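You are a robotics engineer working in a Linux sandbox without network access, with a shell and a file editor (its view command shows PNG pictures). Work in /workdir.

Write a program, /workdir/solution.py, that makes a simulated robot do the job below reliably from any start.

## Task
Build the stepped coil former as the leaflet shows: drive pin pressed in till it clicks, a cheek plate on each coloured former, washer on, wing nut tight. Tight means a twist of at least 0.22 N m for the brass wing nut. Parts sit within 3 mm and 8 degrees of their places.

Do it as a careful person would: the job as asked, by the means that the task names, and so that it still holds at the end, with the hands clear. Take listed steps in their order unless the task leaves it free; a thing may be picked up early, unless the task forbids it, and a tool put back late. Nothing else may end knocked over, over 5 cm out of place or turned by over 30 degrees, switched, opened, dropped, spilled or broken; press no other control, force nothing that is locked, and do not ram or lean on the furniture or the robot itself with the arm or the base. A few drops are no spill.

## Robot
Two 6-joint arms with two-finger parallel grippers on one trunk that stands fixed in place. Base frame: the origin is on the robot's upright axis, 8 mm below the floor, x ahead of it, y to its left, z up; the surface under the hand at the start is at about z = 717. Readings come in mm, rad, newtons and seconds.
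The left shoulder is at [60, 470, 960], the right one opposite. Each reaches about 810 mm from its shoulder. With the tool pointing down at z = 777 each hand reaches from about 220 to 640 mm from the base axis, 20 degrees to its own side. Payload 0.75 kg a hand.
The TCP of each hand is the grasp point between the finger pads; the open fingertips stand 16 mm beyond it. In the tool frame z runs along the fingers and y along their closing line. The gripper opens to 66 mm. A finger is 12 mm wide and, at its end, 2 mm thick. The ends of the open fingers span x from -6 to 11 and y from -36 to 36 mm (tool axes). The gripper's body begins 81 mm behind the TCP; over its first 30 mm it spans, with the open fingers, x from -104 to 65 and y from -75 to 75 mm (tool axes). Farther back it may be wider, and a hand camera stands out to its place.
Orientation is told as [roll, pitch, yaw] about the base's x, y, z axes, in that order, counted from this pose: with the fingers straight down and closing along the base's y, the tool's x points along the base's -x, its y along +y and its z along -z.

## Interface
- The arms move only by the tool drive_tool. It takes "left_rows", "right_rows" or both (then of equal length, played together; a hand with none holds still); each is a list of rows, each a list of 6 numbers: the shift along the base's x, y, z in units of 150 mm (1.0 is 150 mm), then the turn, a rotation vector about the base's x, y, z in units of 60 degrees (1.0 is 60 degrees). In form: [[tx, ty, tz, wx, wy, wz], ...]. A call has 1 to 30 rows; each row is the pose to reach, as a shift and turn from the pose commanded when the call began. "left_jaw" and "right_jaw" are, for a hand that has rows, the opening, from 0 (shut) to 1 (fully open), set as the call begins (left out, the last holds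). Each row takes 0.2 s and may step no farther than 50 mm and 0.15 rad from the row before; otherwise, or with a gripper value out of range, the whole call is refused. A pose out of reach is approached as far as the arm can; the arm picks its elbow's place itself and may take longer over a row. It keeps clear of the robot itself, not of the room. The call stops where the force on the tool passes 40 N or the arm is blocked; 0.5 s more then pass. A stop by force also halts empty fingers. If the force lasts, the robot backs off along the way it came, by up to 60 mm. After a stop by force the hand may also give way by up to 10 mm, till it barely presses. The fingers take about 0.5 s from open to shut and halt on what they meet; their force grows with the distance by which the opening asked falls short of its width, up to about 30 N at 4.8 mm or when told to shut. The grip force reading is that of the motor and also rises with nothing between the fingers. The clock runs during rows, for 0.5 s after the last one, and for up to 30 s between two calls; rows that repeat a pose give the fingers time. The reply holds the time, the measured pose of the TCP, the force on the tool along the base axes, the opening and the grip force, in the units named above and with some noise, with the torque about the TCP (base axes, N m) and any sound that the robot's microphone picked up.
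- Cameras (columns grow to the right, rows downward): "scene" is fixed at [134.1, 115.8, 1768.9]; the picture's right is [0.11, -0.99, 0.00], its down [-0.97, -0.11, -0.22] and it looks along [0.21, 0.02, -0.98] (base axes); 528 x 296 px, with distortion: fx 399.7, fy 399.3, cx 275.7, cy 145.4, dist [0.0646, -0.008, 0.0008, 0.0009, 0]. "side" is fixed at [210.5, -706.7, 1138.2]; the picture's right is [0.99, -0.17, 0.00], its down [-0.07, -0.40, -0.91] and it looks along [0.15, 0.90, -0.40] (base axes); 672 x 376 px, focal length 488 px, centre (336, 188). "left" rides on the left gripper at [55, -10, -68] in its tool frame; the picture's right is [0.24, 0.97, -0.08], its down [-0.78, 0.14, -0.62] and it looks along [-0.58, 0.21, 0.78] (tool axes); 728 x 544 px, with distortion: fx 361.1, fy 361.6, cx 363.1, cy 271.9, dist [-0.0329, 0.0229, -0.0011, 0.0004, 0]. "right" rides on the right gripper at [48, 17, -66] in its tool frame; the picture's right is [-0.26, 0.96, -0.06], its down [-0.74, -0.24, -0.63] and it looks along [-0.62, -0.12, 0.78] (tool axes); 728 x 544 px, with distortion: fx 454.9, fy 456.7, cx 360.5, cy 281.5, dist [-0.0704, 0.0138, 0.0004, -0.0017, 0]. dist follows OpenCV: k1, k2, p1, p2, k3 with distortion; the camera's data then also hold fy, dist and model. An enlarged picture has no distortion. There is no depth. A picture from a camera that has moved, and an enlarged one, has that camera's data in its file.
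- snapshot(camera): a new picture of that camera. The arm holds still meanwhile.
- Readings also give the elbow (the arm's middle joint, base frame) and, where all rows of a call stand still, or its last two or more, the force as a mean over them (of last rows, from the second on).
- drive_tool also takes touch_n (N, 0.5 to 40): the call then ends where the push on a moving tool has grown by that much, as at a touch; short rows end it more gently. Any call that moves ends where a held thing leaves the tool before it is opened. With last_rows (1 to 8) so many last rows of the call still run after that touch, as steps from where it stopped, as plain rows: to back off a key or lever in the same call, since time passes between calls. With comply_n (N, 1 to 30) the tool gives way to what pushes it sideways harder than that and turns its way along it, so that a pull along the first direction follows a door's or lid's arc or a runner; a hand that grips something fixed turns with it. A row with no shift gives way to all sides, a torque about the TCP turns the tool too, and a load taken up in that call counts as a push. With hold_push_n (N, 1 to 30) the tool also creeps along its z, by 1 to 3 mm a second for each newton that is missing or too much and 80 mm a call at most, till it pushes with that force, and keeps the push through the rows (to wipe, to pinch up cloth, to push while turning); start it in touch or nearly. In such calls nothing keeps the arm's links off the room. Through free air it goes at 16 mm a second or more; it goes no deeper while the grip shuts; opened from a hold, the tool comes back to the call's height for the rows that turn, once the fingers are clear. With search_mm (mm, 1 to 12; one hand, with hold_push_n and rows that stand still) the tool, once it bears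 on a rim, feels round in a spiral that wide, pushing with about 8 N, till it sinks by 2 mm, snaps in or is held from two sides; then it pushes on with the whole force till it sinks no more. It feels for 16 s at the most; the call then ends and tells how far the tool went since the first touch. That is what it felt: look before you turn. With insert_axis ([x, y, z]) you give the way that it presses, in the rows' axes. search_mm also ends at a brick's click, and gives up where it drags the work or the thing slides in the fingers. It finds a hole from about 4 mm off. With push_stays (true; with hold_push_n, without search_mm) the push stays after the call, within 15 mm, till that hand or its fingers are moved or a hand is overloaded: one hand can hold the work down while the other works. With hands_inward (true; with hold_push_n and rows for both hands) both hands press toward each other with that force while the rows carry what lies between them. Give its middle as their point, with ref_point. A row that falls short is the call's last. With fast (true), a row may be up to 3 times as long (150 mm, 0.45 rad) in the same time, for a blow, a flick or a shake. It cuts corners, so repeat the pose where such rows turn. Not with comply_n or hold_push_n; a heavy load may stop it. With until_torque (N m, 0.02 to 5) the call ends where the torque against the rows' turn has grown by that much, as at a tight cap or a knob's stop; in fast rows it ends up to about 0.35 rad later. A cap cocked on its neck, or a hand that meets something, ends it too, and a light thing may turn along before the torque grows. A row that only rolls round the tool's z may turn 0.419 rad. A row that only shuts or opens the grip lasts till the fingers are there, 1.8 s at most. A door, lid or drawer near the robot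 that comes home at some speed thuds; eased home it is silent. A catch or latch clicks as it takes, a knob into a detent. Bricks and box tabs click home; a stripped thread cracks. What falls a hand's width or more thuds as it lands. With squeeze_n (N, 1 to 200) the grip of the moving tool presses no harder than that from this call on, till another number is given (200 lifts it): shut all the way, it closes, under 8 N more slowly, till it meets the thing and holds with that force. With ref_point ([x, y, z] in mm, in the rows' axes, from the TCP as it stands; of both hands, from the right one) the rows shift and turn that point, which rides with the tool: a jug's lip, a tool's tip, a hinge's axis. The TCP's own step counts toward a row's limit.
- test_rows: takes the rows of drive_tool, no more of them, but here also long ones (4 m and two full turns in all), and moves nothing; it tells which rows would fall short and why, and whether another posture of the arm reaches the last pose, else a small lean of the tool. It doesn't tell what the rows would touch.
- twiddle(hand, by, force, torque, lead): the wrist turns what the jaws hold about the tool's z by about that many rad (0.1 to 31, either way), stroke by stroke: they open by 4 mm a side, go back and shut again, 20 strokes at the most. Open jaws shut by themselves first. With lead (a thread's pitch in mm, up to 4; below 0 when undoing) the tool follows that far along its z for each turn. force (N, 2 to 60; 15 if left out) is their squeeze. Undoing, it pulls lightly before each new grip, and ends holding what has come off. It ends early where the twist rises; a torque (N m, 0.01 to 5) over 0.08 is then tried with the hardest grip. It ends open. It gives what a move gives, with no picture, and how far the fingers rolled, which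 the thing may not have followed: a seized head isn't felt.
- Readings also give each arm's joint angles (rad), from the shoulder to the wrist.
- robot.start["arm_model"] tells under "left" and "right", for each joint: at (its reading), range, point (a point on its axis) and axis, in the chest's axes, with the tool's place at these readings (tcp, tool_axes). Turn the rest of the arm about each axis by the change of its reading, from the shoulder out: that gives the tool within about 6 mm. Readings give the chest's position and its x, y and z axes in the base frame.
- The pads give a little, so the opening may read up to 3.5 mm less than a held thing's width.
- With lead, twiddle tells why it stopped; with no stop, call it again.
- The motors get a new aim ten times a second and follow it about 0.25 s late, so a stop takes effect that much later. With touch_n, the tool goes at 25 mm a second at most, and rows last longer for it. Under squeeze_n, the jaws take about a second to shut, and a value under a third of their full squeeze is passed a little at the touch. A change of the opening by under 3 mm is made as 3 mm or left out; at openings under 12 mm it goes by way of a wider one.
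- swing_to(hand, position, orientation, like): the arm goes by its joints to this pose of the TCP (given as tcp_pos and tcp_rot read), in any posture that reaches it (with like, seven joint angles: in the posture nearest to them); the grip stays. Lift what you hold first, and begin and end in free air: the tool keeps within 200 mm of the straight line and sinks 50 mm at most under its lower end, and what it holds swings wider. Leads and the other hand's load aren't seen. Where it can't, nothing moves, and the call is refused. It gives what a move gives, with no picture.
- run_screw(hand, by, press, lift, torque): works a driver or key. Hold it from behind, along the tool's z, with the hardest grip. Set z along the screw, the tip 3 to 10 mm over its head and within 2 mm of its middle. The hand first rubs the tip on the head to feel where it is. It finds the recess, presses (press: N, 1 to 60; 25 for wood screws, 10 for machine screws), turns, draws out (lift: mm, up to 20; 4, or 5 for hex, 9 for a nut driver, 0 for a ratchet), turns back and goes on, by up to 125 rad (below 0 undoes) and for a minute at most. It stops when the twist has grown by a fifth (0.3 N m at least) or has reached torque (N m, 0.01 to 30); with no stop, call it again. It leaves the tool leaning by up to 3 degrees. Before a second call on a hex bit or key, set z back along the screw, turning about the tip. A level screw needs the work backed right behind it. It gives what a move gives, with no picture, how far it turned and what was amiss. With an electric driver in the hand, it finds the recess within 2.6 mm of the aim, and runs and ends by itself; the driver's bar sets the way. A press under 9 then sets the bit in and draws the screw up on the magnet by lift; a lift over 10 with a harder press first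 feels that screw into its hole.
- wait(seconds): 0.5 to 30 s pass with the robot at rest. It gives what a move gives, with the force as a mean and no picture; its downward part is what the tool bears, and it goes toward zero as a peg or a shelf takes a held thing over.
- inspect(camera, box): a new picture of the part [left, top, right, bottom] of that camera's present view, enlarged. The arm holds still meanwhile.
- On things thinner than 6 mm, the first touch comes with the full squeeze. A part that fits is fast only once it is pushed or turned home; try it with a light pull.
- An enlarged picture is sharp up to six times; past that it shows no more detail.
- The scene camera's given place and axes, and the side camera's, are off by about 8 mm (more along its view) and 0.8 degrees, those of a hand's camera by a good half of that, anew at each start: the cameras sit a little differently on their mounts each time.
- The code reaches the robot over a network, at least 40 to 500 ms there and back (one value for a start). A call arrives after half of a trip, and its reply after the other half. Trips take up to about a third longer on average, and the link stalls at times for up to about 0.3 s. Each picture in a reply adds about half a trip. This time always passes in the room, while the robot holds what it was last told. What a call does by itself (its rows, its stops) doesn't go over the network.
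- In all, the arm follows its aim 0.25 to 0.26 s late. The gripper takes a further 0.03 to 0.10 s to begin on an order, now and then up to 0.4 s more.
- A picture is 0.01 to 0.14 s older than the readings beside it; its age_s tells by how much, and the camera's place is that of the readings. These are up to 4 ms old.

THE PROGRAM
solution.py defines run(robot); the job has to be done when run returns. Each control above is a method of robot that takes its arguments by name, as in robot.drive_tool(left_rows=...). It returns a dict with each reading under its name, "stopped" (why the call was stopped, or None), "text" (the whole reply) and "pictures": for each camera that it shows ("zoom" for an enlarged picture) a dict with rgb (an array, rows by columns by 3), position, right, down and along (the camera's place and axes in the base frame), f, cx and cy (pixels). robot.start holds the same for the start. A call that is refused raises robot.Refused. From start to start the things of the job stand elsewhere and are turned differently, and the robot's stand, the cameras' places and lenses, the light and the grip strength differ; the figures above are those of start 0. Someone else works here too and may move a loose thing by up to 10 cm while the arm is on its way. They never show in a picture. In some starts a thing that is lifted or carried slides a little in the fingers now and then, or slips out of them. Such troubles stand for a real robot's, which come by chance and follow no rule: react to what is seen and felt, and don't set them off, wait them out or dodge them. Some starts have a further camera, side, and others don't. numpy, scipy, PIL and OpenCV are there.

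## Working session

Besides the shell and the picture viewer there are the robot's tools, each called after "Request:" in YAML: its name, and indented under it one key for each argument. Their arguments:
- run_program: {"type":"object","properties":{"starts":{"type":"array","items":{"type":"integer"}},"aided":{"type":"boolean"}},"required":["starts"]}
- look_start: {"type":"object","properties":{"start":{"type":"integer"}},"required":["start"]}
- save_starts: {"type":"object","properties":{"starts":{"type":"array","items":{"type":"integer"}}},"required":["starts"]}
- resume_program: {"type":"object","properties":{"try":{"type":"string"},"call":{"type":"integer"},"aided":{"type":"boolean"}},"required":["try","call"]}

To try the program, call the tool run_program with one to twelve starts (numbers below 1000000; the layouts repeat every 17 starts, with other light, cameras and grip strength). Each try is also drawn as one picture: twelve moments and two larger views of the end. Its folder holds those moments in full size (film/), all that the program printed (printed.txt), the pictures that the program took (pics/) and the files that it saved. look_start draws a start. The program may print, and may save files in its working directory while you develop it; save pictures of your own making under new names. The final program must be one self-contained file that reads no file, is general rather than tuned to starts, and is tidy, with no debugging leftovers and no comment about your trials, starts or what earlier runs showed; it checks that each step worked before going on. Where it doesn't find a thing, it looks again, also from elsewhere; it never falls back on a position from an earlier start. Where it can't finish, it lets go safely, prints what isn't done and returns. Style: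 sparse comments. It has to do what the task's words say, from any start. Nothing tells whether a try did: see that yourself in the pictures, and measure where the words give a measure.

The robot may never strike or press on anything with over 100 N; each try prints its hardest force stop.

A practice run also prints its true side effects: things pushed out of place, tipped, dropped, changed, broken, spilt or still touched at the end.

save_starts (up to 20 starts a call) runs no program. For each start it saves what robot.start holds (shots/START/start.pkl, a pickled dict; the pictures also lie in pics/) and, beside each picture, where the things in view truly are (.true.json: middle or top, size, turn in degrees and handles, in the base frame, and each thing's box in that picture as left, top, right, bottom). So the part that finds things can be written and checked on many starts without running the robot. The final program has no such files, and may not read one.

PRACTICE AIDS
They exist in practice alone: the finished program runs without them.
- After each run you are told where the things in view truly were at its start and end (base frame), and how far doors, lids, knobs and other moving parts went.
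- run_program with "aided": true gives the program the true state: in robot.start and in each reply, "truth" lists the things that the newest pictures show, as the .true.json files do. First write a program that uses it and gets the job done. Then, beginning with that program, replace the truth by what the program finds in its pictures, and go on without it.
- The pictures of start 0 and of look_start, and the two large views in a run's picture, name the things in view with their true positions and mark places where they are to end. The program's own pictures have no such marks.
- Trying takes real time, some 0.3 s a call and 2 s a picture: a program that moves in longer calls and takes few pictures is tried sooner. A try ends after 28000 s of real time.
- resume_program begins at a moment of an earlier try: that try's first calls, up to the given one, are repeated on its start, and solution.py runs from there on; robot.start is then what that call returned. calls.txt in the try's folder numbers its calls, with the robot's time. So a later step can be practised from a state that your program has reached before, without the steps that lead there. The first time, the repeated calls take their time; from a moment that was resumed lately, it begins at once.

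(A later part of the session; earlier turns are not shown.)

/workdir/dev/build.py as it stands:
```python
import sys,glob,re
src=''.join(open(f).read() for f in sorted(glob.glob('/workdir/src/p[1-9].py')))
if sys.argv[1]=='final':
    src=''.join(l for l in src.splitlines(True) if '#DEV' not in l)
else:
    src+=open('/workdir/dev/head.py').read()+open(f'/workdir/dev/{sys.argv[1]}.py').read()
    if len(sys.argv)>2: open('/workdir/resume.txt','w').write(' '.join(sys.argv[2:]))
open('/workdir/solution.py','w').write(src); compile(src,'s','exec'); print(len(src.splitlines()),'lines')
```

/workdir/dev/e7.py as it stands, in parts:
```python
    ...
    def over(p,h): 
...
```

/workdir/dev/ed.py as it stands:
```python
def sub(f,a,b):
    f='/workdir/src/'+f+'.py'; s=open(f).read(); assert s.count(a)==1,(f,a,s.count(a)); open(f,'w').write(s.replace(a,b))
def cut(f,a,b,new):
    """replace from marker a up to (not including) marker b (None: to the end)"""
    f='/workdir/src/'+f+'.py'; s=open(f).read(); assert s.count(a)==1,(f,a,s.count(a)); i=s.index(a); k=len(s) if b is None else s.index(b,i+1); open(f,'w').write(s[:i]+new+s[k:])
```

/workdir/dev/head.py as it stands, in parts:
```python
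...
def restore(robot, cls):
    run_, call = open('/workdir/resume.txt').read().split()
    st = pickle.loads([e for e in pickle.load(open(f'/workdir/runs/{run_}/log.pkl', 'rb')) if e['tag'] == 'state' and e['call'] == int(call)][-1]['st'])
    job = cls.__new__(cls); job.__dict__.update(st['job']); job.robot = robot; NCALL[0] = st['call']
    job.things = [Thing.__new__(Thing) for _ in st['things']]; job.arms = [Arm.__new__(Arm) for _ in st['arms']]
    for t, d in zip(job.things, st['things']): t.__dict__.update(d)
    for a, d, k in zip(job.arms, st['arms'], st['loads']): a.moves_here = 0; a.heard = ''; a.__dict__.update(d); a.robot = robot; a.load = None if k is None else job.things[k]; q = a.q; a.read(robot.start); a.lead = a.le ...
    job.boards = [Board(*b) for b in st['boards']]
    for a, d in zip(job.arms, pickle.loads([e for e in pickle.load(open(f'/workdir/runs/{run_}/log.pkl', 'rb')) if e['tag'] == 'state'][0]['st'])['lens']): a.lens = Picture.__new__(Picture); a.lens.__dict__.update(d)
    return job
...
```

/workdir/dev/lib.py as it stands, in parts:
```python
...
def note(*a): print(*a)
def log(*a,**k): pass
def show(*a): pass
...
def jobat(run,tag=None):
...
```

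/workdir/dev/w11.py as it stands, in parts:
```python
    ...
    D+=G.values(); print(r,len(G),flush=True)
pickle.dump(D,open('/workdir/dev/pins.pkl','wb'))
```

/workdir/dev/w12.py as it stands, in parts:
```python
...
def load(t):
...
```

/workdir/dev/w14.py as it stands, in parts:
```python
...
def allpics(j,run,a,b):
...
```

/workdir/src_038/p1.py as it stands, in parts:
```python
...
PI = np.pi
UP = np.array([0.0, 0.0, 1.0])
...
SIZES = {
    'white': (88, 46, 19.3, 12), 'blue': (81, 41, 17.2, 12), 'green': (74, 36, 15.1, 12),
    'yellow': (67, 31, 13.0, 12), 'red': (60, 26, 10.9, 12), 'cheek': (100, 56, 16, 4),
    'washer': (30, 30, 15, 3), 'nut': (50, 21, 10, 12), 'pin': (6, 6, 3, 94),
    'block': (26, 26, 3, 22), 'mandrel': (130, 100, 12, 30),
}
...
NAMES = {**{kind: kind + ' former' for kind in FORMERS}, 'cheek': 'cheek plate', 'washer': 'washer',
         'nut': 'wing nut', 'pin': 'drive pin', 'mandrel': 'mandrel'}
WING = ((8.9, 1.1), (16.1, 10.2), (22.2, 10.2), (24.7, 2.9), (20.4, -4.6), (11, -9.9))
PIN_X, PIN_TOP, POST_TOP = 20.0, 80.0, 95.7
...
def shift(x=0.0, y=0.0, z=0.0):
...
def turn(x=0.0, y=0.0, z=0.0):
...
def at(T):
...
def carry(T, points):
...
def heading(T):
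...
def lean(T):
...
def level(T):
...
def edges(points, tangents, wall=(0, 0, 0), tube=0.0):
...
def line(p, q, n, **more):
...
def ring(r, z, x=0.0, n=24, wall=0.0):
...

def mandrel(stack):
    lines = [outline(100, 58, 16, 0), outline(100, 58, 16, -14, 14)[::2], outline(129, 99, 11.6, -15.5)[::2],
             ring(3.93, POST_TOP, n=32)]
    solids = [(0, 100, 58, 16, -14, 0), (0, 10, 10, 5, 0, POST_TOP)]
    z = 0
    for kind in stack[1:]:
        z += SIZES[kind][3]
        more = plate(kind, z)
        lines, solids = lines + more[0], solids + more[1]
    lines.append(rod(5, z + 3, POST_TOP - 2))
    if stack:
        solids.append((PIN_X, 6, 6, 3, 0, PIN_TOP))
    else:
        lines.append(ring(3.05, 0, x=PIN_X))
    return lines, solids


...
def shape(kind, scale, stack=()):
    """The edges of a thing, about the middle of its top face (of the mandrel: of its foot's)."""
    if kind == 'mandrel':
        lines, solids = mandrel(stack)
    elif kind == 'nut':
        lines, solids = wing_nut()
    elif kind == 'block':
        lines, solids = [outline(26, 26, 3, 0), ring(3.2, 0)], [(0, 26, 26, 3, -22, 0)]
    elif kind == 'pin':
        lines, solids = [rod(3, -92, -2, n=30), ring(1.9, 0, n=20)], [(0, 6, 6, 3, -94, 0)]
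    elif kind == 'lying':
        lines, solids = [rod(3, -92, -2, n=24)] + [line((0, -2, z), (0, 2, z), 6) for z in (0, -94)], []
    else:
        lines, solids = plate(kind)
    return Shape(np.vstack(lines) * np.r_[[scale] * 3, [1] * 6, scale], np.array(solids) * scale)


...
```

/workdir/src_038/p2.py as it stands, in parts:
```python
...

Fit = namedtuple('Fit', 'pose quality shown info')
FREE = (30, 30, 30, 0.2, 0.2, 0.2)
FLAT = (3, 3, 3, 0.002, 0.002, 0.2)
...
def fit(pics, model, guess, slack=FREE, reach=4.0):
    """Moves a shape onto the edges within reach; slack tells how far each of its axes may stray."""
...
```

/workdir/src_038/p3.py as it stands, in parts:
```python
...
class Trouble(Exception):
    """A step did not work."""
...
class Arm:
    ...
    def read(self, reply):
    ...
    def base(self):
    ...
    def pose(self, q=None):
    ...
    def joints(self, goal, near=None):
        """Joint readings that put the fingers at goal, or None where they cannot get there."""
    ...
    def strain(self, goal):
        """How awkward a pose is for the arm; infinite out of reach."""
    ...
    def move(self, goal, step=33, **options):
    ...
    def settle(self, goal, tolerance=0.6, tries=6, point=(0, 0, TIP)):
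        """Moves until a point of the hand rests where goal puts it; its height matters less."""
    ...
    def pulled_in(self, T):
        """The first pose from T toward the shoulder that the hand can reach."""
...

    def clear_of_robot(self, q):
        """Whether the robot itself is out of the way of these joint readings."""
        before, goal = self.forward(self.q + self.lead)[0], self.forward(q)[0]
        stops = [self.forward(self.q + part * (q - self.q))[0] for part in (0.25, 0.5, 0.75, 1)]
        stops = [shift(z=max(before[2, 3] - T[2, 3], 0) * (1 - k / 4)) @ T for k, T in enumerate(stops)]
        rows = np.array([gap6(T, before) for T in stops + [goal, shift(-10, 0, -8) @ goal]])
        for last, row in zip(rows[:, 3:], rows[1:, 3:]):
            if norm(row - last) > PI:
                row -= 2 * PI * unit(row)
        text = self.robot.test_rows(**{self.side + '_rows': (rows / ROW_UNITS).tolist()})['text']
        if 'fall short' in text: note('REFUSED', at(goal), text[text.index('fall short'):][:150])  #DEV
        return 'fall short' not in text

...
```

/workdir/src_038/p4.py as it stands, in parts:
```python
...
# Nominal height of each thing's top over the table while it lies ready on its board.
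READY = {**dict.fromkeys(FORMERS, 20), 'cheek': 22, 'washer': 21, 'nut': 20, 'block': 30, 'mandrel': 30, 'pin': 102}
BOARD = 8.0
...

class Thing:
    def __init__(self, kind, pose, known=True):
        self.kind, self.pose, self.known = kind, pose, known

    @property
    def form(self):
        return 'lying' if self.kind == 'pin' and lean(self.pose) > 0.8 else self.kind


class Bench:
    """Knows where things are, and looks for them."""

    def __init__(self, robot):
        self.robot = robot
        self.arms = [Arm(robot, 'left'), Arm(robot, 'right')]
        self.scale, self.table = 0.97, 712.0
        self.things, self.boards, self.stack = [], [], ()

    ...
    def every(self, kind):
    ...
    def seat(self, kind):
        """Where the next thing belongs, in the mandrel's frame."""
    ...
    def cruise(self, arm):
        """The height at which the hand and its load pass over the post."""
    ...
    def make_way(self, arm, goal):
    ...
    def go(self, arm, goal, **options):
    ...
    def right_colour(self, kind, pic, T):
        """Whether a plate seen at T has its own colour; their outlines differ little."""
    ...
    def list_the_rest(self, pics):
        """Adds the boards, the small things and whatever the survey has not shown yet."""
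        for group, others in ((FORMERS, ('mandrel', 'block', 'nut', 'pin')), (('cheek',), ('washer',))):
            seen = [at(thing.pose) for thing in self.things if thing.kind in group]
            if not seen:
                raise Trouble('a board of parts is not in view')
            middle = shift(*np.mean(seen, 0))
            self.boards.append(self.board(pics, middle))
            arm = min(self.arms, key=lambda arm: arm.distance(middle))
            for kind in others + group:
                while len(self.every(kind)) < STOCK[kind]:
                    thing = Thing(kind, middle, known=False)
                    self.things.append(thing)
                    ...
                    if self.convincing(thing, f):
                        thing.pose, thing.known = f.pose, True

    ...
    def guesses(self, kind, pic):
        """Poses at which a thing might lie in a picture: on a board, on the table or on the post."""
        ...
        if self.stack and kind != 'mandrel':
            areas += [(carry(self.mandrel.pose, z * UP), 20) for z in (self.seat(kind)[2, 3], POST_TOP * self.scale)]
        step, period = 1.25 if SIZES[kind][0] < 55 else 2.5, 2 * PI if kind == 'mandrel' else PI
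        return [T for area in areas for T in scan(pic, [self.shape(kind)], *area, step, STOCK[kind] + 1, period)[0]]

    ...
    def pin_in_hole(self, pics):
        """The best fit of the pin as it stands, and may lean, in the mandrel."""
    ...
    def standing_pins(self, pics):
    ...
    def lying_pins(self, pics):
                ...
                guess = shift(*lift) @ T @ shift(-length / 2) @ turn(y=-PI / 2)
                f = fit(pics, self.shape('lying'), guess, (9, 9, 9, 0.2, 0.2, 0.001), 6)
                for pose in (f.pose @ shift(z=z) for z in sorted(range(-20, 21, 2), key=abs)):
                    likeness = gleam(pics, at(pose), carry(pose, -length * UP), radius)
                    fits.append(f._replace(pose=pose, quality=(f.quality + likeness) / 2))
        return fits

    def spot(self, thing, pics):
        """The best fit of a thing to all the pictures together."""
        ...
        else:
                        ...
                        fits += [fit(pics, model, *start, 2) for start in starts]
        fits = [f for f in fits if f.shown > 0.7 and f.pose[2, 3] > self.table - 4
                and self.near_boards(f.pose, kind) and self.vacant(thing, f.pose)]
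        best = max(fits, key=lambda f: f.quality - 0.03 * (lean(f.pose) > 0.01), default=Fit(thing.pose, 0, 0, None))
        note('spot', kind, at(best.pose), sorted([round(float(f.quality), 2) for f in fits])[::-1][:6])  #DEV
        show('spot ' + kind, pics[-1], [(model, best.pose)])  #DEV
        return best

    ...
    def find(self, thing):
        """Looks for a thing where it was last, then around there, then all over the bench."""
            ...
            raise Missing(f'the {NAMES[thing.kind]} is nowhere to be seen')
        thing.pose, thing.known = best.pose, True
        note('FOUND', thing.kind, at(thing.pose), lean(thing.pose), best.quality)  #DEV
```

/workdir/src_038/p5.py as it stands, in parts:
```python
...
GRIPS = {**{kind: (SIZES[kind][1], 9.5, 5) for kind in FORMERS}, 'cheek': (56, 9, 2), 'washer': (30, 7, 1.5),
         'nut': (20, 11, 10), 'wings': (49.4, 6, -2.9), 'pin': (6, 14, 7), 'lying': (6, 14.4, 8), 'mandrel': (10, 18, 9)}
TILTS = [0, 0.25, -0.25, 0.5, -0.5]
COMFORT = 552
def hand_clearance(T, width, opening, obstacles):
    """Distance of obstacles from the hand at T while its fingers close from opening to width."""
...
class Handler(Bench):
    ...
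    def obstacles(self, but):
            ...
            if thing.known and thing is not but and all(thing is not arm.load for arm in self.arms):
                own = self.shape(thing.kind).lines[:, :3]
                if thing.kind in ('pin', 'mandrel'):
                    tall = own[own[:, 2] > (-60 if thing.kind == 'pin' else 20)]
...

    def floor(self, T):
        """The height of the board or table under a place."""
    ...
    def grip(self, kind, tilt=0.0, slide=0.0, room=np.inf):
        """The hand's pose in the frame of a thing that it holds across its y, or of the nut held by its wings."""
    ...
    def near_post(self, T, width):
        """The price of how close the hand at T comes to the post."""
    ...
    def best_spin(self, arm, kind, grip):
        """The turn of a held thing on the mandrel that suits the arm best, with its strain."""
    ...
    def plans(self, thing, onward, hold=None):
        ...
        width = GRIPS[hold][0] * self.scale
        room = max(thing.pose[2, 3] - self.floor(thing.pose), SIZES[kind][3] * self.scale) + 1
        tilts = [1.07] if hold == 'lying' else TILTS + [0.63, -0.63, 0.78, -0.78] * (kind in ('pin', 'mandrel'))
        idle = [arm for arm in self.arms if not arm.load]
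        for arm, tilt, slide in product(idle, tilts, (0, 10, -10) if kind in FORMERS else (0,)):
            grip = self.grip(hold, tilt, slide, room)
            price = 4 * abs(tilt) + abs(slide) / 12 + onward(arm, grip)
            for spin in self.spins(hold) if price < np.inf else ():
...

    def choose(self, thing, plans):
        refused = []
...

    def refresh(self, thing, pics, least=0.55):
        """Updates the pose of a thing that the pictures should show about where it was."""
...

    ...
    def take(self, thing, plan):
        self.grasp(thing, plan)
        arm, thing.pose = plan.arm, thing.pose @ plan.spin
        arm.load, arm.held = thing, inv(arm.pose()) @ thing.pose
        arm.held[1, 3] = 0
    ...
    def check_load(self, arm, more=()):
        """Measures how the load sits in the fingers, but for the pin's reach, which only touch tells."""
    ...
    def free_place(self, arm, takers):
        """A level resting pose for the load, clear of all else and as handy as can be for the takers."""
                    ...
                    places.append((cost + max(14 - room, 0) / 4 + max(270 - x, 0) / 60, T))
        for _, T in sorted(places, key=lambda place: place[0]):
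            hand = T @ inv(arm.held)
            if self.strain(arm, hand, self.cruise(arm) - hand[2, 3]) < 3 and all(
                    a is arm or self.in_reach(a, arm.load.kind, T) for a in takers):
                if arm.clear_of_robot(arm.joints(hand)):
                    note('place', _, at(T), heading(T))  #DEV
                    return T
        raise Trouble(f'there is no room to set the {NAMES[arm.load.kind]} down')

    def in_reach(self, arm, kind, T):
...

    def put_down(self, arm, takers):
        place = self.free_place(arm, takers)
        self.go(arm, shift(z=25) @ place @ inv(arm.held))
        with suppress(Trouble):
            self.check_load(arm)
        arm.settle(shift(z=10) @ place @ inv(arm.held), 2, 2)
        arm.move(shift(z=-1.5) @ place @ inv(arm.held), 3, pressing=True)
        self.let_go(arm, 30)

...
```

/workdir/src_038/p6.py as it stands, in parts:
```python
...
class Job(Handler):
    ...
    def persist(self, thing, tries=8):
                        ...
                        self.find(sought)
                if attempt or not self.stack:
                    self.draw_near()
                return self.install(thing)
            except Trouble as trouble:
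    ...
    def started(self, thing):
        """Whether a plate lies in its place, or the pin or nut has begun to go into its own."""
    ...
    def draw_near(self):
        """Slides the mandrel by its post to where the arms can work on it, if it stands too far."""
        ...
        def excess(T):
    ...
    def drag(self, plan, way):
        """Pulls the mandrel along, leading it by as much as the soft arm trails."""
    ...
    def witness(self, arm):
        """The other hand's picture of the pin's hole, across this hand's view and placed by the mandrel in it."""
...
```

View /workdir/v/m1.png

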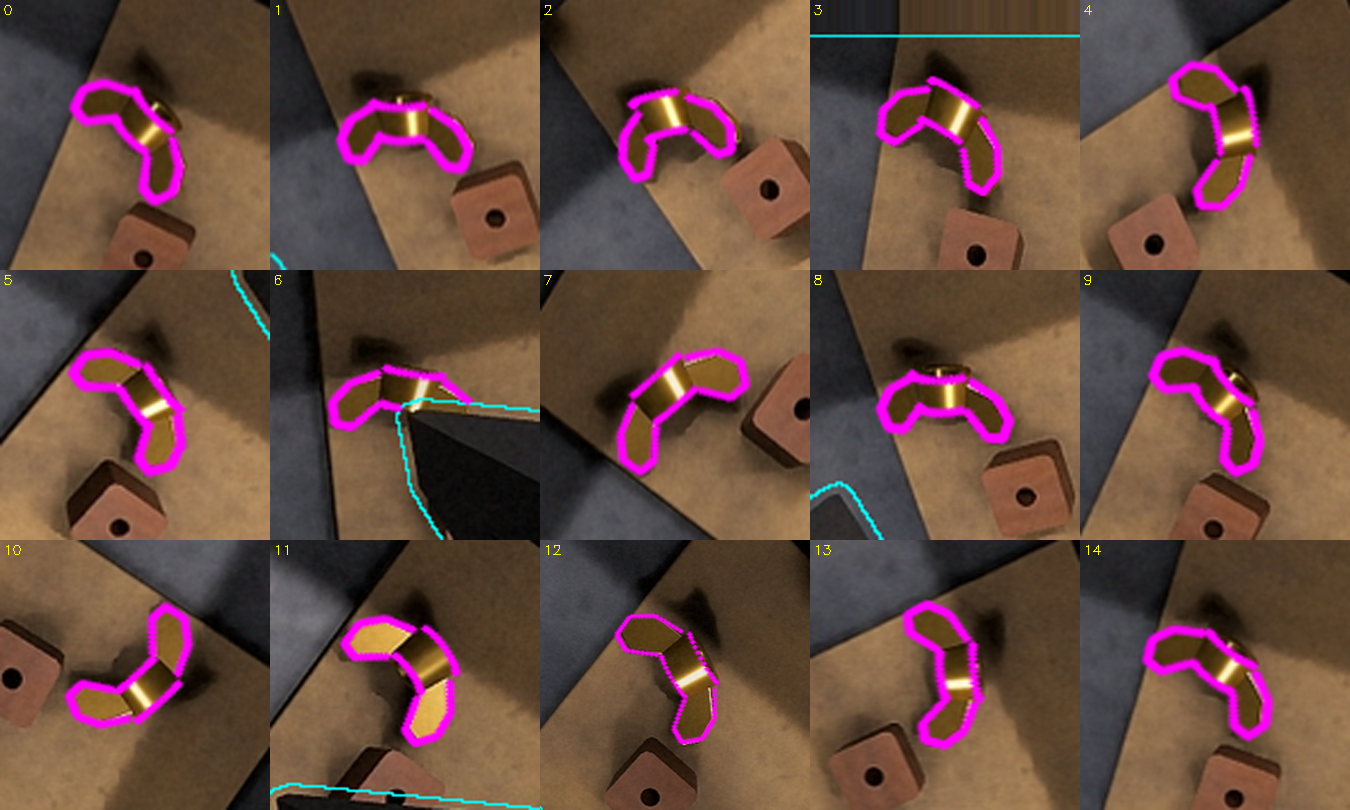

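```bash
cd /workdir/dev && cat > /tmp/e.py <<'E'
import sys; sys.path.insert(0,'/workdir/dev')
from ed import *
sub('p1',"""    'block': (26, 26, 3, 22), 'mandrel': (130, 100, 12, 30),""","""    'block': (26, 26, 3, 22), 'mandrel': (130, 100, 12, 30), 'lying nut': (22, 50, 5, 9),""")
sub('p1',"""def mandrel(stack):""",'''def lying_nut():
    """The nut on its side, about the point between its wing tips; x is its axis."""
    lines = [ring(r, z, n=32)[2:14] for r, z in ((9, 0), (10.55, -12))]
    for side in (1, -1):
        rim = np.array([(x * side, 1.6, z) for x, z in WING])
        lines += [line(p, q, 7) for p, q in zip(rim, rim[1:])]
    T = turn(z=PI / 2) @ turn(1.65) @ shift(z=-2.9)
    return [edges(carry(T, part[:, :3]), part[:, 3:6] @ T[:3, :3].T) for part in lines], []


def mandrel(stack):''')
sub('p1',"""    elif kind == 'block':""","""    elif kind == 'lying nut':
        lines, solids = lying_nut()
    elif kind == 'block':""")
sub('p1',"kind == 'lying':","kind == 'lying pin':")
sub('p2',"Fit = namedtuple('Fit', 'pose quality shown info')","Fit = namedtuple('Fit', 'pose quality shown info form', defaults=[None])")
cut('p4',"class Thing:","class Bench:",'''class Thing:
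    """A part; its form is its kind, unless it has fallen over."""

    def __init__(self, kind, pose, known=True):
        self.kind, self.form, self.pose, self.known = kind, kind, pose, known

    def seen_as(self, f):
        self.form, self.pose, self.known = f.form or self.kind, f.pose, True


''')
sub('p4',"'nut': 20, 'block': 30, 'mandrel': 30, 'pin': 102}","'nut': 20, 'lying nut': 9, 'block': 30,\n         'mandrel': 30, 'pin': 102}")
sub('p4',"                        thing.pose, thing.known = f.pose, True","                        thing.seen_as(f)")
sub('p4',"        thing.pose, thing.known = best.pose, True\n        note('FOUND', thing.kind,","        thing.seen_as(best)\n        note('FOUND', thing.form,")
sub('p4',"""            areas += [(carry(self.mandrel.pose, z * UP), 20) for z in (self.seat(kind)[2, 3], POST_TOP * self.scale)]
        step, period = 1.25 if SIZES[kind][0] < 55 else 2.5, 2 * PI if kind == 'mandrel' else PI""","""            areas += [(carry(self.mandrel.pose, z * UP), 50) for z in (self.seat(kind)[2, 3], POST_TOP * self.scale)]
        step, period = 1.25 if SIZES[kind][0] < 55 else 2.5, 2 * PI if kind in ('mandrel', 'lying nut') else PI""")
sub('p4',"self.shape('lying')","self.shape('lying pin')")
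sub('p4',"quality=(f.quality + likeness) / 2))","quality=(f.quality + likeness) / 2, form='lying pin'))")
cut('p4',"    def spot(self","        fits = [f for f in fits if f.shown",'''    def resting(self, form, pics):
        model, fits = self.shape(form), []
        for pic in pics:
            for T in self.guesses(form, pic):
                alone = fit([pic], model, T, FREE, 4)
                if alone.quality > 0.45 and self.right_colour(form, pic, alone.pose):
                    starts = (T, FLAT), (level(alone.pose), FLAT), (alone.pose, FREE)
                    fits += [fit(pics, model, *start, 2)._replace(form=form) for start in starts]
        return fits

    def spot(self, thing, pics):
        """The best fit of a thing to all the pictures together."""
        kind = thing.kind
        if kind == 'pin':
            fits = self.standing_pins(pics) + self.lying_pins(pics) + [self.pin_in_hole(pics)]
        else:
            fits = self.resting(kind, pics)
        if kind == 'nut':
            fits += [f._replace(pose=level(f.pose)) for f in self.resting('lying nut', pics)]
''')
sub('p4',"show('spot ' + kind, pics[-1], [(model, best.pose)])","show('spot ' + kind, pics[-1], [(self.shape(best.form or kind), best.pose)])")
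sub('p4',"note('spot', kind,","note('spot', best.form or kind,")
# p5
sub('p5',"""'pin': (6, 14, 7), 'lying': (6, 14.4, 8), 'mandrel': (10, 18, 9)}
TILTS = [0, 0.25, -0.25, 0.5, -0.5]""","""'lying nut': (48.8, 9.5, 2), 'pin': (6, 14, 7),
         'lying pin': (6, 14.4, 8), 'mandrel': (10, 18, 9)}
TILTS = [0, 0.25, -0.25, 0.5, -0.5]
STEEP = 0.66""")
sub('p5',"""                own = self.shape(thing.kind).lines[:, :3]
                if thing.kind in ('pin', 'mandrel'):""","""                own = self.shape(thing.form).lines[:, :3]
                if thing.form in ('pin', 'mandrel'):""")
sub('p5',"if kind == 'lying':","if kind == 'lying pin':")
sub('p5',"""        room = max(thing.pose[2, 3] - self.floor(thing.pose), SIZES[kind][3] * self.scale) + 1
        tilts = [1.07] if hold == 'lying' else TILTS + [0.63, -0.63, 0.78, -0.78] * (kind in ('pin', 'mandrel'))
""","""        room = max(thing.pose[2, 3] - self.floor(thing.pose), SIZES[kind][3] * self.scale) + 1
        tall = kind in ('pin', 'mandrel')
        tilts = [1.07] if hold == 'lying pin' else TILTS + ([0.63, -0.63, 0.78, -0.78] if tall else [STEEP])
""")
sub('p5',"price = 4 * abs(tilt) + abs(slide) / 12","price = 4 * abs(tilt) + 2 * (tilt == STEEP) + abs(slide) / 12")
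cut('p5',"    def choose(self","    def refresh(",'''    def choose(self, thing, plans, margin=10):
        """The best plan that keeps the arm that far from the robot's body."""
        refused = []
        for plan in plans:
            T = thing.pose @ plan.spin @ plan.grip
            if plan.cost < 14 and not any(arm is plan.arm and np.allclose(T, other) for arm, other in refused):
                self.make_way(plan.arm, T)
                if plan.arm.clear_of_robot(plan.arm.joints(T), margin):
                    note('plan', thing.form, plan.cost, plan.arm.side, 'tilt', -np.arcsin(plan.grip[0, 2]), plan.opening, len(refused), margin)  #DEV
                    return plan
                refused.append((plan.arm, T))
        return None

''')
sub('p3',"def clear_of_robot(self, q):","def clear_of_robot(self, q, margin=10):")
sub('p3',"shift(-10, 0, -8) @ goal","shift(-margin, 0, -0.8 * margin) @ goal")
sub('p5',"        arm, thing.pose = plan.arm, thing.pose @ plan.spin\n","        arm, thing.form, thing.pose = plan.arm, thing.kind, thing.pose @ plan.spin\n")
sub('p5',"""        for _, T in sorted(places, key=lambda place: place[0]):
            hand = T @ inv(arm.held)
            if self.strain(arm, hand, self.cruise(arm) - hand[2, 3]) < 3 and all(
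                    a is arm or self.in_reach(a, arm.load.kind, T) for a in takers):
                if arm.clear_of_robot(arm.joints(hand)):
                    note('place', _, at(T), heading(T))  #DEV
                    return T
""","""        obstacles = self.obstacles(arm.load)
        for _, T in sorted(places, key=lambda place: place[0]):
            hand = T @ inv(arm.held)
            if (self.strain(arm, hand, self.cruise(arm) - hand[2, 3]) < 2.5
                    and hand_clearance(hand, arm.width, arm.width + 14, obstacles) > 0
                    and all(a is arm or self.in_reach(a, arm.load.kind, T) for a in takers)
                    and arm.clear_of_robot(arm.joints(hand))):
                note('place', _, at(T), heading(T))  #DEV
                return T
""")
sub('p5',"""    def put_down(self, arm, takers):
        place = self.free_place(arm, takers)
        self.go(arm, shift(z=25) @ place @ inv(arm.held))
        with suppress(Trouble):
            self.check_load(arm)
        arm.settle(shift(z=10) @ place @ inv(arm.held), 2, 2)
        arm.move(shift(z=-1.5) @ place @ inv(arm.held), 3, pressing=True)
""","""    def put_down(self, arm, takers, measure=True):
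        place = self.free_place(arm, takers)
        self.go(arm, shift(z=25) @ place @ inv(arm.held))
        if measure:
            with suppress(Trouble):
                self.check_load(arm)
        hand = arm.pulled_in(shift(z=-1.5) @ place @ inv(arm.held))
        arm.settle(shift(z=11.5) @ hand, 2, 2)
        arm.move(hand, 3, pressing=True)
""")
# p6
sub('p6',"""                if attempt or not self.stack:
                    self.draw_near()
""","""                for _ in range(3 if attempt or not self.stack else 0):
                    if self.draw_near():
                        break
""")
E
grep -n "DRAG" /workdir/runs/03[5-8]*/notes.txt | sed 's/.*runs.//' | cut -c1-80 | head -50; grep -h "place " /workdir/runs/03[5-8]*/notes.txt | grep -v TROUBLE | cut -c1-60
```

```text
035_start38/notes.txt:107:144 DRAG [-30.44 -39.67   0.  ] True
035_start46/notes.txt:28:47 DRAG [-51.96  30.     0.  ] True
036_start2/notes.txt:27:48 DRAG [-135.23  -36.23    0.  ] True
036_start35/notes.txt:33:65 DRAG [-25.98 -15.     0.  ] True
036_start47/notes.txt:28:49 DRAG [-79.32 -10.44   0.  ] True
036_start48/notes.txt:28:48 DRAG [-42.43 -42.43   0.  ] True
036_start52/notes.txt:55:185 DRAG [-25.98 -15.     0.  ] True
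037_start11/notes.txt:29:48 DRAG [-158.63   20.88    0.  ] True
037_start14/notes.txt:28:48 DRAG [-42.43 -42.43   0.  ] True
037_start3/notes.txt:29:49 DRAG [-115.91  -31.06    0.  ] True
037_start5/notes.txt:27:49 DRAG [-170.    0.    0.] True
037_start5/notes.txt:69:113 DRAG [-86.93  23.29   0.  ] True
037_start7/notes.txt:29:49 DRAG [-158.63  -20.88    0.  ] True
037_start7/notes.txt:65:106 DRAG [-100.    0.    0.] True
038_start20/notes.txt:28:48 DRAG [-115.91  -31.06    0.  ] True
038_start21/notes.txt:29:51 DRAG [-79.34 -60.88   0.  ] True
038_start22/notes.txt:30:55 DRAG [-170.    0.    0.] True
038_start22/notes.txt:84:141 DRAG [ 0. 80.  0.] True
038_start22/notes.txt:114:185 DRAG [-112.58  -65.      0.  ] True
038_start24/notes.txt:29:51 DRAG [-158.63  -20.88    0.  ] True
038_start36/notes.txt:29:48 DRAG [-135.23  -36.23    0.  ] True
038_start69/notes.txt:33:65 DRAG [-25.98 -15.     0.  ] True
92 place 0.146 [365.   -12.   802.76] 0.0
411 place 0.082 [305.   -24.   725.35] 0.0
504 place 0.214 [329.   -12.   725.35] 0.0
595 place 0.117 [341.     0.   725.35] 0.0
715 place 0.153 [281.   -36.   725.35] 0.524
116 place 2.712 [389.     0.   722.51] 1.047
367 place 0.18 [281.   -36.   722.51] 0.524
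457 place 0.094 [329.   -12.   722.51] 0.0
571 place 0.12 [281.   -36.   722.51] 0.0
400 place 0.223 [413.   276.   704.83] 2.094
627 place 0.127 [305.   -24.   720.16] 0.0
716 place 0.112 [341.     0.   720.16] 0.0
839 place 0.079 [281.   -24.   720.16] 0.0
326 place 0.118 [329.   -12.   734.15] 0.0
423 place 0.229 [305.   -24.   734.15] 0.0
533 place 0.117 [305.   -24.   734.15] 0.0
82 place 0.157 [281.   -24.   811.45] 0.0
406 place 0.261 [293.   -24.   721.19] 0.524
509 place 0.215 [305.   -24.   721.19] 0.524
608 place 0.062 [305.   -24.   721.19] 0.0
316 place 0.217 [317.   -12.   732.54] 0.524
419 place 0.155 [341.     0.   732.54] 0.0
524 place 0.111 [341.     0.   732.54] 0.0
329 place 0.21 [293.   -24.   720.87] 0.524
430 place 0.218 [305.   -24.   720.87] 0.524
520 place 0.063 [305.   -24.   720.87] 0.0
686 place 0.177 [281.   -24.   720.87] 0.0
344 place 0.12 [305.   -24.   731.89] 0.0
440 place 0.095 [341.     0.   731.89] 0.0
554 place 0.162 [305.   -24.   731.89] 0.0
210 place 0.011 [413.   192.   806.68] 0.524
327 place 0.084 [305.   -24.   725.23] 0.0
420 place 0.213 [329.   -12.   725.23] 0.0
506 place 0.118 [341.     0.   725.23] 0.0
551 place 0.094 [329.   -12.   725.23] 0.0
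664 place 0.152 [305.   -24.   725.23] 0.0
420 place 0.143 [305.   -24.   731.24] 0.0
441 place 0.465 [305.   -24.   731.24] 0.0
522 place 0.088 [305.   -24.   726.55] 0.0
653 place 0.18 [281.   -36.   726.55] 0.0
```

```bash
cd /workdir; for r in 037_start5 037_start7 038_start24 038_start36; do echo $r; grep -E " drag |plan mandrel|FOUND mandrel|STOPPED" runs/$r/notes.txt | cut -c1-100 | awk '{print} /FOUND/{exit}'; done; cd dev; cat > x3.py <<'E'
from lib import *
L=pickle.load(open('/workdir/runs/038_start22/log.pkl','rb'))
for e in L:
    if e['tag']=='drive' and 67<=e['call']<=72: print(e['call'],e['n'],(e['aim']-e['q'])*1000,e['q'],e['reply']['text'][:60].replace('\n',' '), e['reply']['left_ft_torque'])
E
timeout 100 python3 x3.py
```

```text
037_start5
49 plan mandrel 3.095 left tilt 0.5 23.891 0
61 drag [-7.23  2.38  0.1 ] [0. 0. 0.] [ 14.9 -12.8  -6.2] 9.6
62 drag [-21.86   6.03  -0.12] [-6.94 -2.38 -0.  ] [ 14.7 -11.   -6.3] 9.6
63 drag [-32.06   9.61   0.13] [-13.42  -8.41   0.  ] [15.1 -9.5 -4.7] 9.6
64 drag [-43.02  11.74   0.45] [-23.86 -18.02  -0.  ] [13.3 -0.3 -3.8] 9.6
65 drag [-59.08   9.8    0.53] [-35.25 -27.97  -0.  ] [10.8  6.   1.6] 9.6
66 drag [-78.08   4.52   0.29] [-35.08 -28.19  -0.  ] [ 7.5  8.5 -0.7] 9.6
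67 drag [-89.76   3.28   0.3 ] [-35.5  -27.65  -0.  ] [14.1  1.  -2. ] 9.6
68 drag [-107.17    3.64    0.1 ] [-37.06 -25.52  -0.  ] [13.3  1.1 -2.4] 9.6
69 STOPPED stopped in row 18 (left hand): the held thing left the tool; the commanded pose is now th
69 drag [-162.2   -22.95   -1.96] [-37.3  -25.17  -0.  ] [-1.2  0.6 -0.2] 0.0
80 FOUND mandrel [410.87   0.81 731.9 ] 0.002 0.958
037_start7
49 plan mandrel 1.448 left tilt 0.25 23.822 0
59 drag [-5.34  1.99  0.02] [0. 0. 0.] [ 14.5 -11.   -6.9] 9.6
60 drag [-18.78   5.49   0.03] [-9.08 -3.89 -0.  ] [10.  -2.7 -5.2] 9.6
61 drag [-29.53   6.13   0.01] [-19.14 -13.17  -0.  ] [15.6 -3.7 -3.5] 9.6
62 drag [-55.29  -2.76  -0.54] [-32.87 -24.99  -0.  ] [6.6 8.7 1.9] 9.6
63 STOPPED stopped in row 21 (left hand): the held thing left the tool; the commanded pose is now th
63 drag [-115.09  -41.93   -2.14] [-34.36 -29.06   0.  ] [-1.7  2.   0.2] 0.0
74 FOUND mandrel [422.31  25.88 741.67] 0.002 0.913
038_start24
51 plan mandrel 1.438 left tilt 0.25 23.81 0
65 drag [-2.54  1.75  0.34] [0. 0. 0.] [ 15.5 -10.6  -1.3] 9.5
66 drag [-15.64   8.77   0.3 ] [-11.88  -3.65  -0.  ] [16.7 -7.4  0.4] 9.5
67 drag [-28.86  11.01   0.14] [-25.08 -16.22  -0.  ] [13.9  1.4 -1. ] 9.5
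68 drag [-46.48   0.56  -0.56] [-34.56 -28.82  -0.  ] [9.5 8.8 1.1] 9.5
69 drag [-75.9  -12.01  -0.35] [-35.   -28.28   0.  ] [ 6.2  5.7 -0.1] 9.5
70 drag [-77.63 -12.06  -0.19] [-31.21 -25.76   0.  ] [15.6 -3.1  0.1] 9.5
71 drag [-105.83  -13.02   -0.14] [-38.15 -23.87   0.  ] [ 8.8  3.1 -0.3] 9.5
72 drag [-109.    -13.03   -0.42] [-33.26 -24.14   0.  ] [7.4 8.7 1.2] 9.5
73 drag [-129.35  -18.68   -0.75] [-37.49 -24.88   0.  ] [ 9.9  4.7 -0.5] 9.5
74 drag [-148.65  -22.77   -0.94] [-37.93 -23.29   0.  ] [10.6  0.7 -0.1] 9.5
75 drag [-163.77  -23.84   -0.65] [-33.5 -19.5   0. ] [ 9.5  0.7 -0.7] 9.5
76 drag [-163.79  -23.66   -0.57] [-28.36 -16.54   0.  ] [8.  0.8 0. ] 9.5
77 drag [-163.66  -23.47   -0.64] [-23.21 -13.77   0.  ] [6.4 0.6 0.6] 9.2
86 FOUND mandrel [326.02  12.96 740.16] 0.002 0.933
038_start36
48 plan mandrel 0.38 left tilt 0.0 23.291 0
60 drag [-2.24  1.24  0.54] [0. 0. 0.] [12.4 -7.4 -6.4] 9.0
61 drag [-22.39   2.91   0.45] [-11.29  -4.87  -0.  ] [ 9.3  1.9 -2.8] 9.0
62 drag [-40.27 -11.25  -0.05] [-15.94 -15.02  -0.  ] [ 5.7  3.5 -1.3] 9.0
63 drag [-51.7  -13.77   0.24] [-16.23 -14.64   0.  ] [ 9.5  0.8 -5.9] 9.0
64 drag [-66.5  -18.96   0.12] [-18.63 -15.36  -0.  ] [11.9 -0.4 -3.6] 9.0
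65 drag [-83.02 -23.47   0.02] [-19.74 -14.52  -0.  ] [ 9.4  2.3 -4.5] 9.0
66 drag [-92.25 -25.07   0.2 ] [-17.86 -12.79  -0.  ] [10.8 -1.6 -3.8] 9.0
67 drag [-112.25  -30.82    0.22] [-20.28 -13.09  -0.  ] [ 7.8  0.8 -5.2] 9.1
68 drag [-118.97  -33.9     0.49] [-16.21 -11.26  -0.  ] [ 8.8  0.7 -5.2] 9.0
69 drag [-137.41  -36.04    0.21] [-18.94  -9.97  -0.  ] [ 8.7  1.2 -4.1] 9.0
78 FOUND mandrel [294.79  96.44 735.71] 0.001 0.922
67 6 [ 9.7  -9.71 16.61  1.51  0.44  9.82] [ 0.86  1.03  0.97 -0.35  0.77  0.76] clock: 174.7 left_tcp_pos: [510.4, 17.0, 761.0] left_tcp_rot [0.19, -0.04, -0.01]
68 10 [19.89 -5.7   5.25 16.42  9.45 -5.99] [ 0.89  0.98  1.07 -0.41  0.73  0.84] clock: 177.4 left_tcp_pos: [495.3, 20.6, 761.0] left_tcp_rot [0.17, 0.02, -0.03]
69 12 [42.05 -1.29 -2.4  15.57 13.83 -1.66] [ 0.9   0.95  1.13 -0.44  0.72  0.9 ] clock: 180.5 left_tcp_pos: [485.6, 24.5, 761.5] left_tcp_rot [-0.06, -0.03, -0.06]
70 18 [70.83 -1.32 -1.34 17.25  8.1  -2.06] [ 0.92  0.93  1.17 -0.47  0.72  0.97] clock: 184.8 left_tcp_pos: [475.9, 26.9, 761.8] left_tcp_rot [-0.04, -0.11, 0.02]
71 25 [82.06 -0.73 -1.88 18.42 -8.26 -8.07] [ 0.96  0.92  1.2  -0.5   0.75  1.06] clock: 190.5 left_tcp_pos: [454.0, 20.9, 761.6] left_tcp_rot [0.17, -0.05, 0.12]
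72 23 [-9.42 -0.24 -5.72 -4.98  0.83 -1.71] [ 1.08  0.9   1.25 -0.5   0.73  1.1 ] clock: 196.4 left_tcp_pos: [394.8, -15.1, 759.9] left_tcp_ro [-0.08, -0.09, 0.0]
```

```bash
cd /workdir/dev && python3 - <<'E'
s=open('/tmp/e.py').read(); s=s[:s.index('# p6')]
s+='''
cut('p6',"    def draw_near(self):","        mandrel, second =",\'\'\'    def better_place(self):
        """The shift that brings the mandrel to where the arms can work on it, if it stands too far."""
\'\'\')
sub('p6',"""        def onward(arm, grip):
            return self.near_post(mandrel.pose @ grip, 20)

        if excess(mandrel.pose) < 15 or len(self.stack) > 5:
            return
""","""        if excess(mandrel.pose) < 15 or len(self.stack) > 5:
            return None
""")
cut('p6',"        move = min(moves, key","    def drag(",\'\'\'        return min(moves, key=lambda item: item[0])[1]

    def draw_near(self):
        """Slides the mandrel by its post to a better place."""
        def cost(plan):
            across_pin = bool(self.stack) * abs(plan.spin[1, 0])
            return plan.cost + plan.arm.strain(move @ mandrel.pose @ plan.spin @ plan.grip) + 3 * across_pin

        mandrel = self.mandrel
        for _ in range(3):
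            move = self.better_place()
            plans = [] if move is None else self.plans(mandrel, lambda _, grip: self.near_post(mandrel.pose @ grip, 20))
            plan = self.choose(mandrel, [plan._replace(cost=cost(plan)) for plan in plans])
            if plan is None:
                return
            note('DRAG', at(move))  #DEV
            riders = {pin: inv(mandrel.pose) @ pin.pose for pin in self.every('pin') if self.started(pin)}
            self.drag(plan, at(move))
            for pin, T in riders.items():
                pin.pose = mandrel.pose @ T

\'\'\')
sub('p5',"        for plan in plans:\\n            T =","        for plan in sorted(plans, key=lambda plan: plan.cost):\\n            T =")
sub('p5',"        return sorted(plans, key=lambda plan: plan.cost)\\n","        return plans\\n")
sub('p5',"Ways to take a thing, the best first; onward","Ways to take a thing; onward")
cut('p6',"    def fetch(self","    def witness(",\'\'\'    def stand_up(self, nut):
        """Takes a nut that lies on its side by its wing tips, and tips it over onto its base."""
        def tilts(plan):
            """The hand's tilt that would set the nut upright, and as much of it as the table allows."""
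            axis = (plan.spin @ plan.grip)[0]
            tilt = np.arctan2(axis[0], -axis[2])
            return tilt, np.clip(tilt, -0.5, 0.72)

        plans = [plan._replace(cost=plan.cost - 4 * lean(plan.grip) + 9 * min(np.ptp(tilts(plan)), 1))
                 for plan in self.plans(nut, lambda *_: 0)]
        plan = self.choose(nut, plans) or self.choose(nut, plans, 0)
        if plan is None:
            raise Trouble('the wing nut cannot be reached')
        note('STAND', np.array(tilts(plan)))  #DEV
        self.take(nut, plan)
        plan.arm.held = inv(self.grip('wings', tilts(plan)[1]))
        self.put_down(plan.arm, [plan.arm, self.nearest()], measure=False)
        self.find(nut)
        if nut.form != 'nut':
            raise Trouble('the wing nut lies on its side')

    def fetch(self, thing, margin=10):
        """Takes a thing; where that is easier, it is first moved to a handier place."""
        def onward(arm, grip):
            cost = self.best_spin(arm, thing.kind, grip)[0]
            return cost if cost < 6.5 else np.inf

        def detour(arm, _):
            return rest + (4 if arm is nearest else 1.5)

        if thing.form == 'lying nut':
            self.stand_up(thing)
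        nearest, plan = self.nearest(), self.choose(thing, self.plans(thing, onward), margin)
        if thing.kind != 'pin' and (plan is None or plan.cost > 2.2):
            rest = min(onward(nearest, self.grip(thing.kind, tilt)) + 4 * abs(tilt) for tilt in TILTS)
            plans = self.plans(thing, detour)
            if plan is None and thing.kind == 'nut':
                plans += self.plans(thing, detour, 'wings')
            passing = self.choose(thing, [p for p in plans if plan is None or p.cost < plan.cost], margin)
            if passing:
                self.take(thing, passing)
                self.put_down(passing.arm, [passing.arm, nearest])
                plan = self.choose(thing, self.plans(thing, onward), margin)
        if plan:
            self.take(thing, plan)
        elif margin:
            self.fetch(thing, 0)
        else:
            raise Trouble(f'the {NAMES[thing.kind]} cannot be reached')

\'\'\')
'''
open('/tmp/e.py','w').write(s)
E
python3 /tmp/e.py && sed -i "s/for t, d in zip(job.things, st\['things'\]): t.__dict__.update(d)/for t, d in zip(job.things, st['things']): t.form = d['kind']; t.__dict__.update(d)/" head.py && cat > x4.py <<'E'
from lib import *
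from w14 import allpics
j=jobat('038_start69','washer'); nut=j.every('nut')[0]
for grp in ([668,670,672],[674,676,678],[680,682,684],[686,688,701]):
    P=[allpics(j,'038_start69',n,n)[0] for n in grp]; t0=time.time(); f=j.spot(nut,P); nut.seen_as(f); print(time.time()-t0, heading(f.pose)*57.3)
    for g in ([806],[966]):
        j.refresh(nut,[allpics(j,'038_start69',n,n)[0] for n in g],0)
j.take=lambda t,p: (setattr(p.arm,'load',t), print(t.pose@p.spin@p.grip))
j.put_down=lambda a,t,measure: print(j.free_place(a,t)@inv(a.held)); j.find=lambda t: setattr(t,'form','nut')
j.stand_up(nut)
E
timeout 300 python3 x4.py
```

```text
spot lying nut [ 232.2  -349.48  728.18] [0.88, 0.88, 0.84, 0.75, 0.74, 0.74]
4.3488194942474365 -20.010255901783758
refresh nut 0.8617021276595744 1.0 [0.44 0.11 1.06 0.   0.01 0.53]
refresh nut 0.7446808510638298 1.0 [ 0.27  0.24 -0.46  0.   -0.01  0.12]
spot lying nut [ 232.82 -349.39  729.77] [0.77, 0.74, 0.73, 0.73, 0.72, 0.7]
4.066738843917847 -18.15046965403306
refresh nut 0.851063829787234 1.0 [-0.23  0.   -0.11  0.    0.01 -1.28]
refresh nut 0.723404255319149 1.0 [ 0.34  0.21 -0.63  0.   -0.01  0.29]
spot lying nut [ 232.77 -349.07  729.11] [0.83, 0.81, 0.79, 0.78, 0.77, 0.75]
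3.959300994873047 -19.676987564644815
refresh nut 0.8617021276595744 1.0 [-0.16 -0.3   0.35  0.    0.01  0.21]
refresh nut 0.7340425531914894 1.0 [ 0.31  0.23 -0.54  0.   -0.01  0.19]
spot lying nut [ 232.33 -348.83  728.52] [0.87, 0.77, 0.76, 0.76, 0.76, 0.76]
4.3897411823272705 -21.267898129423276
refresh nut 0.8617021276595744 1.0 [ 0.3  -0.54  0.8   0.    0.01  1.78]
refresh nut 0.7446808510638298 1.0 [ 0.29  0.23 -0.47  0.   -0.01  0.18]
plan lying nut 10.277126814181809 right tilt -0.25 59.20832 0 10
STAND [1.32 0.72]
[[   0.91   -0.33   -0.23  232.43]
 [  -0.32   -0.94    0.08 -348.98]
 [  -0.25   -0.     -0.97  737.93]
 [   0.      0.      0.      1.  ]]
place 0.671912452748711 [257.   -36.   724.51] 1.5707963267948966
[[  0.75  -0.     0.66 247.74]
 [ -0.    -1.    -0.   -36.  ]
 [  0.66  -0.    -0.75 732.9 ]
 [  0.     0.     0.     1.  ]]
```

```bash
cd /workdir && python3 dev/build.py full && timeout 560 python3 dev/dry.py 5 2>&1 | tail -5; grep -E "DRAG|TROUBLE" /tmp/notes.txt; python3 dev/build.py full 038_start69 582
```

```text
1872 lines
DONE
5 [566] [1032.599999999999]
2 DRAG [-170.    0.    0.]
1872 lines
```

Request:
resume_program:
  try: "038_start69"
  call: 582

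```text
start 69: the program ran to its end; ended at 1713 s after 233 calls; force stops 0; side effects: none; picture: runs/039_start69/film.png
truly, at the start (base frame, mm): mandrel foot middle [371.0, 20.0, 772.0], turned 25.0 degrees; white former middle [260.0, -163.0, 727.0], turned 10.0 degrees; brown cheek plate middle [364.0, 360.0, 732.0], turned 3.0 degrees; blue former middle [268.0, -267.0, 727.0], turned 78.0 degrees; brown cheek plate middle [368.0, 274.0, 732.0], turned 3.0 degrees; green former middle [347.0, -181.0, 727.0], turned 23.0 degrees; brown cheek plate middle [372.0, 188.0, 732.0], turned 3.0 degrees; yellow former middle [352.0, -340.0, 727.0], turned 130.0 degrees; brown cheek plate middle [239.0, 356.0, 732.0], turned 10.0 degrees; red former middle [387.0, -259.0, 727.0], turned 63.0 degrees; brown cheek plate middle [242.0, 264.0, 732.0], turned 167.0 degrees; wide washer middle [245.0, 182.0, 731.0], turned 111.0 degrees; drive pin middle [247.0, -316.0, 765.0], turned 88.0 degrees; brass wing nut middle [196.0, -319.0, 731.0], turned -179.0 degrees; former board middle [300.0, -247.0, 728.0], turned -92.0 degrees; cheek board middle [304.0, 271.0, 722.0], turned -87.0 degrees
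truly, at the end (base frame, mm): mandrel foot middle [340.0, 4.0, 772.0], turned 19.0 degrees; white former middle [340.0, 4.0, 747.0], turned 18.0 degrees; brown cheek plate middle [340.0, 5.0, 798.0], turned 17.0 degrees; blue former middle [340.0, 5.0, 762.0], turned 18.0 degrees; brown cheek plate middle [340.0, 4.0, 769.0], turned 18.0 degrees; green former middle [340.0, 4.0, 776.0], turned 18.0 degrees; brown cheek plate middle [340.0, 4.0, 754.0], turned 18.0 degrees; yellow former middle [339.0, 4.0, 791.0], turned 18.0 degrees; brown cheek plate middle [340.0, 5.0, 813.0], turned 17.0 degrees; red former middle [340.0, 5.0, 806.0], turned 17.0 degrees; brown cheek plate middle [340.0, 4.0, 784.0], turned -162.0 degrees; wide washer middle [340.0, 4.0, 817.0], turned 31.0 degrees; drive pin middle [358.0, 10.0, 773.0], turned -120.0 degrees; brass wing nut middle [257.0, -42.0, 721.0], turned 177.0 degrees; former board middle [301.0, -247.0, 728.0], turned -92.0 degrees; cheek board middle [311.0, 258.0, 722.0], turned -91.0 degrees
n.py", line 1567, in fetch
    self.stand_up(thing)
    ~~~~~~~~~~~~~^^^^^^^
  File "solution.py", line 1550, in stand_up
    self.take(nut, plan)
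    ~~~~~~~~~^^^^^^^^^^^
  File "solution.py", line 1256, in take
    self.grasp(thing, plan)
    ~~~~~~~~~~^^^^^^^^^^^^^
  File "solution.py", line 1242, in grasp
    self.refresh(thing, pics, 0.45 if kind == 'pin' else 0.55)
    ~~~~~~~~~~~~^^^^^^^^^^^^^^^^^^^^^^^^^^^^^^^^^^^^^^^^^^^^^^
  File "solution.py", line 1230, in refresh
    raise Trouble(f'the {NAMES[thing.kind]} is not where it was')
<run_path>.Trouble: the wing nut is not where it was
```

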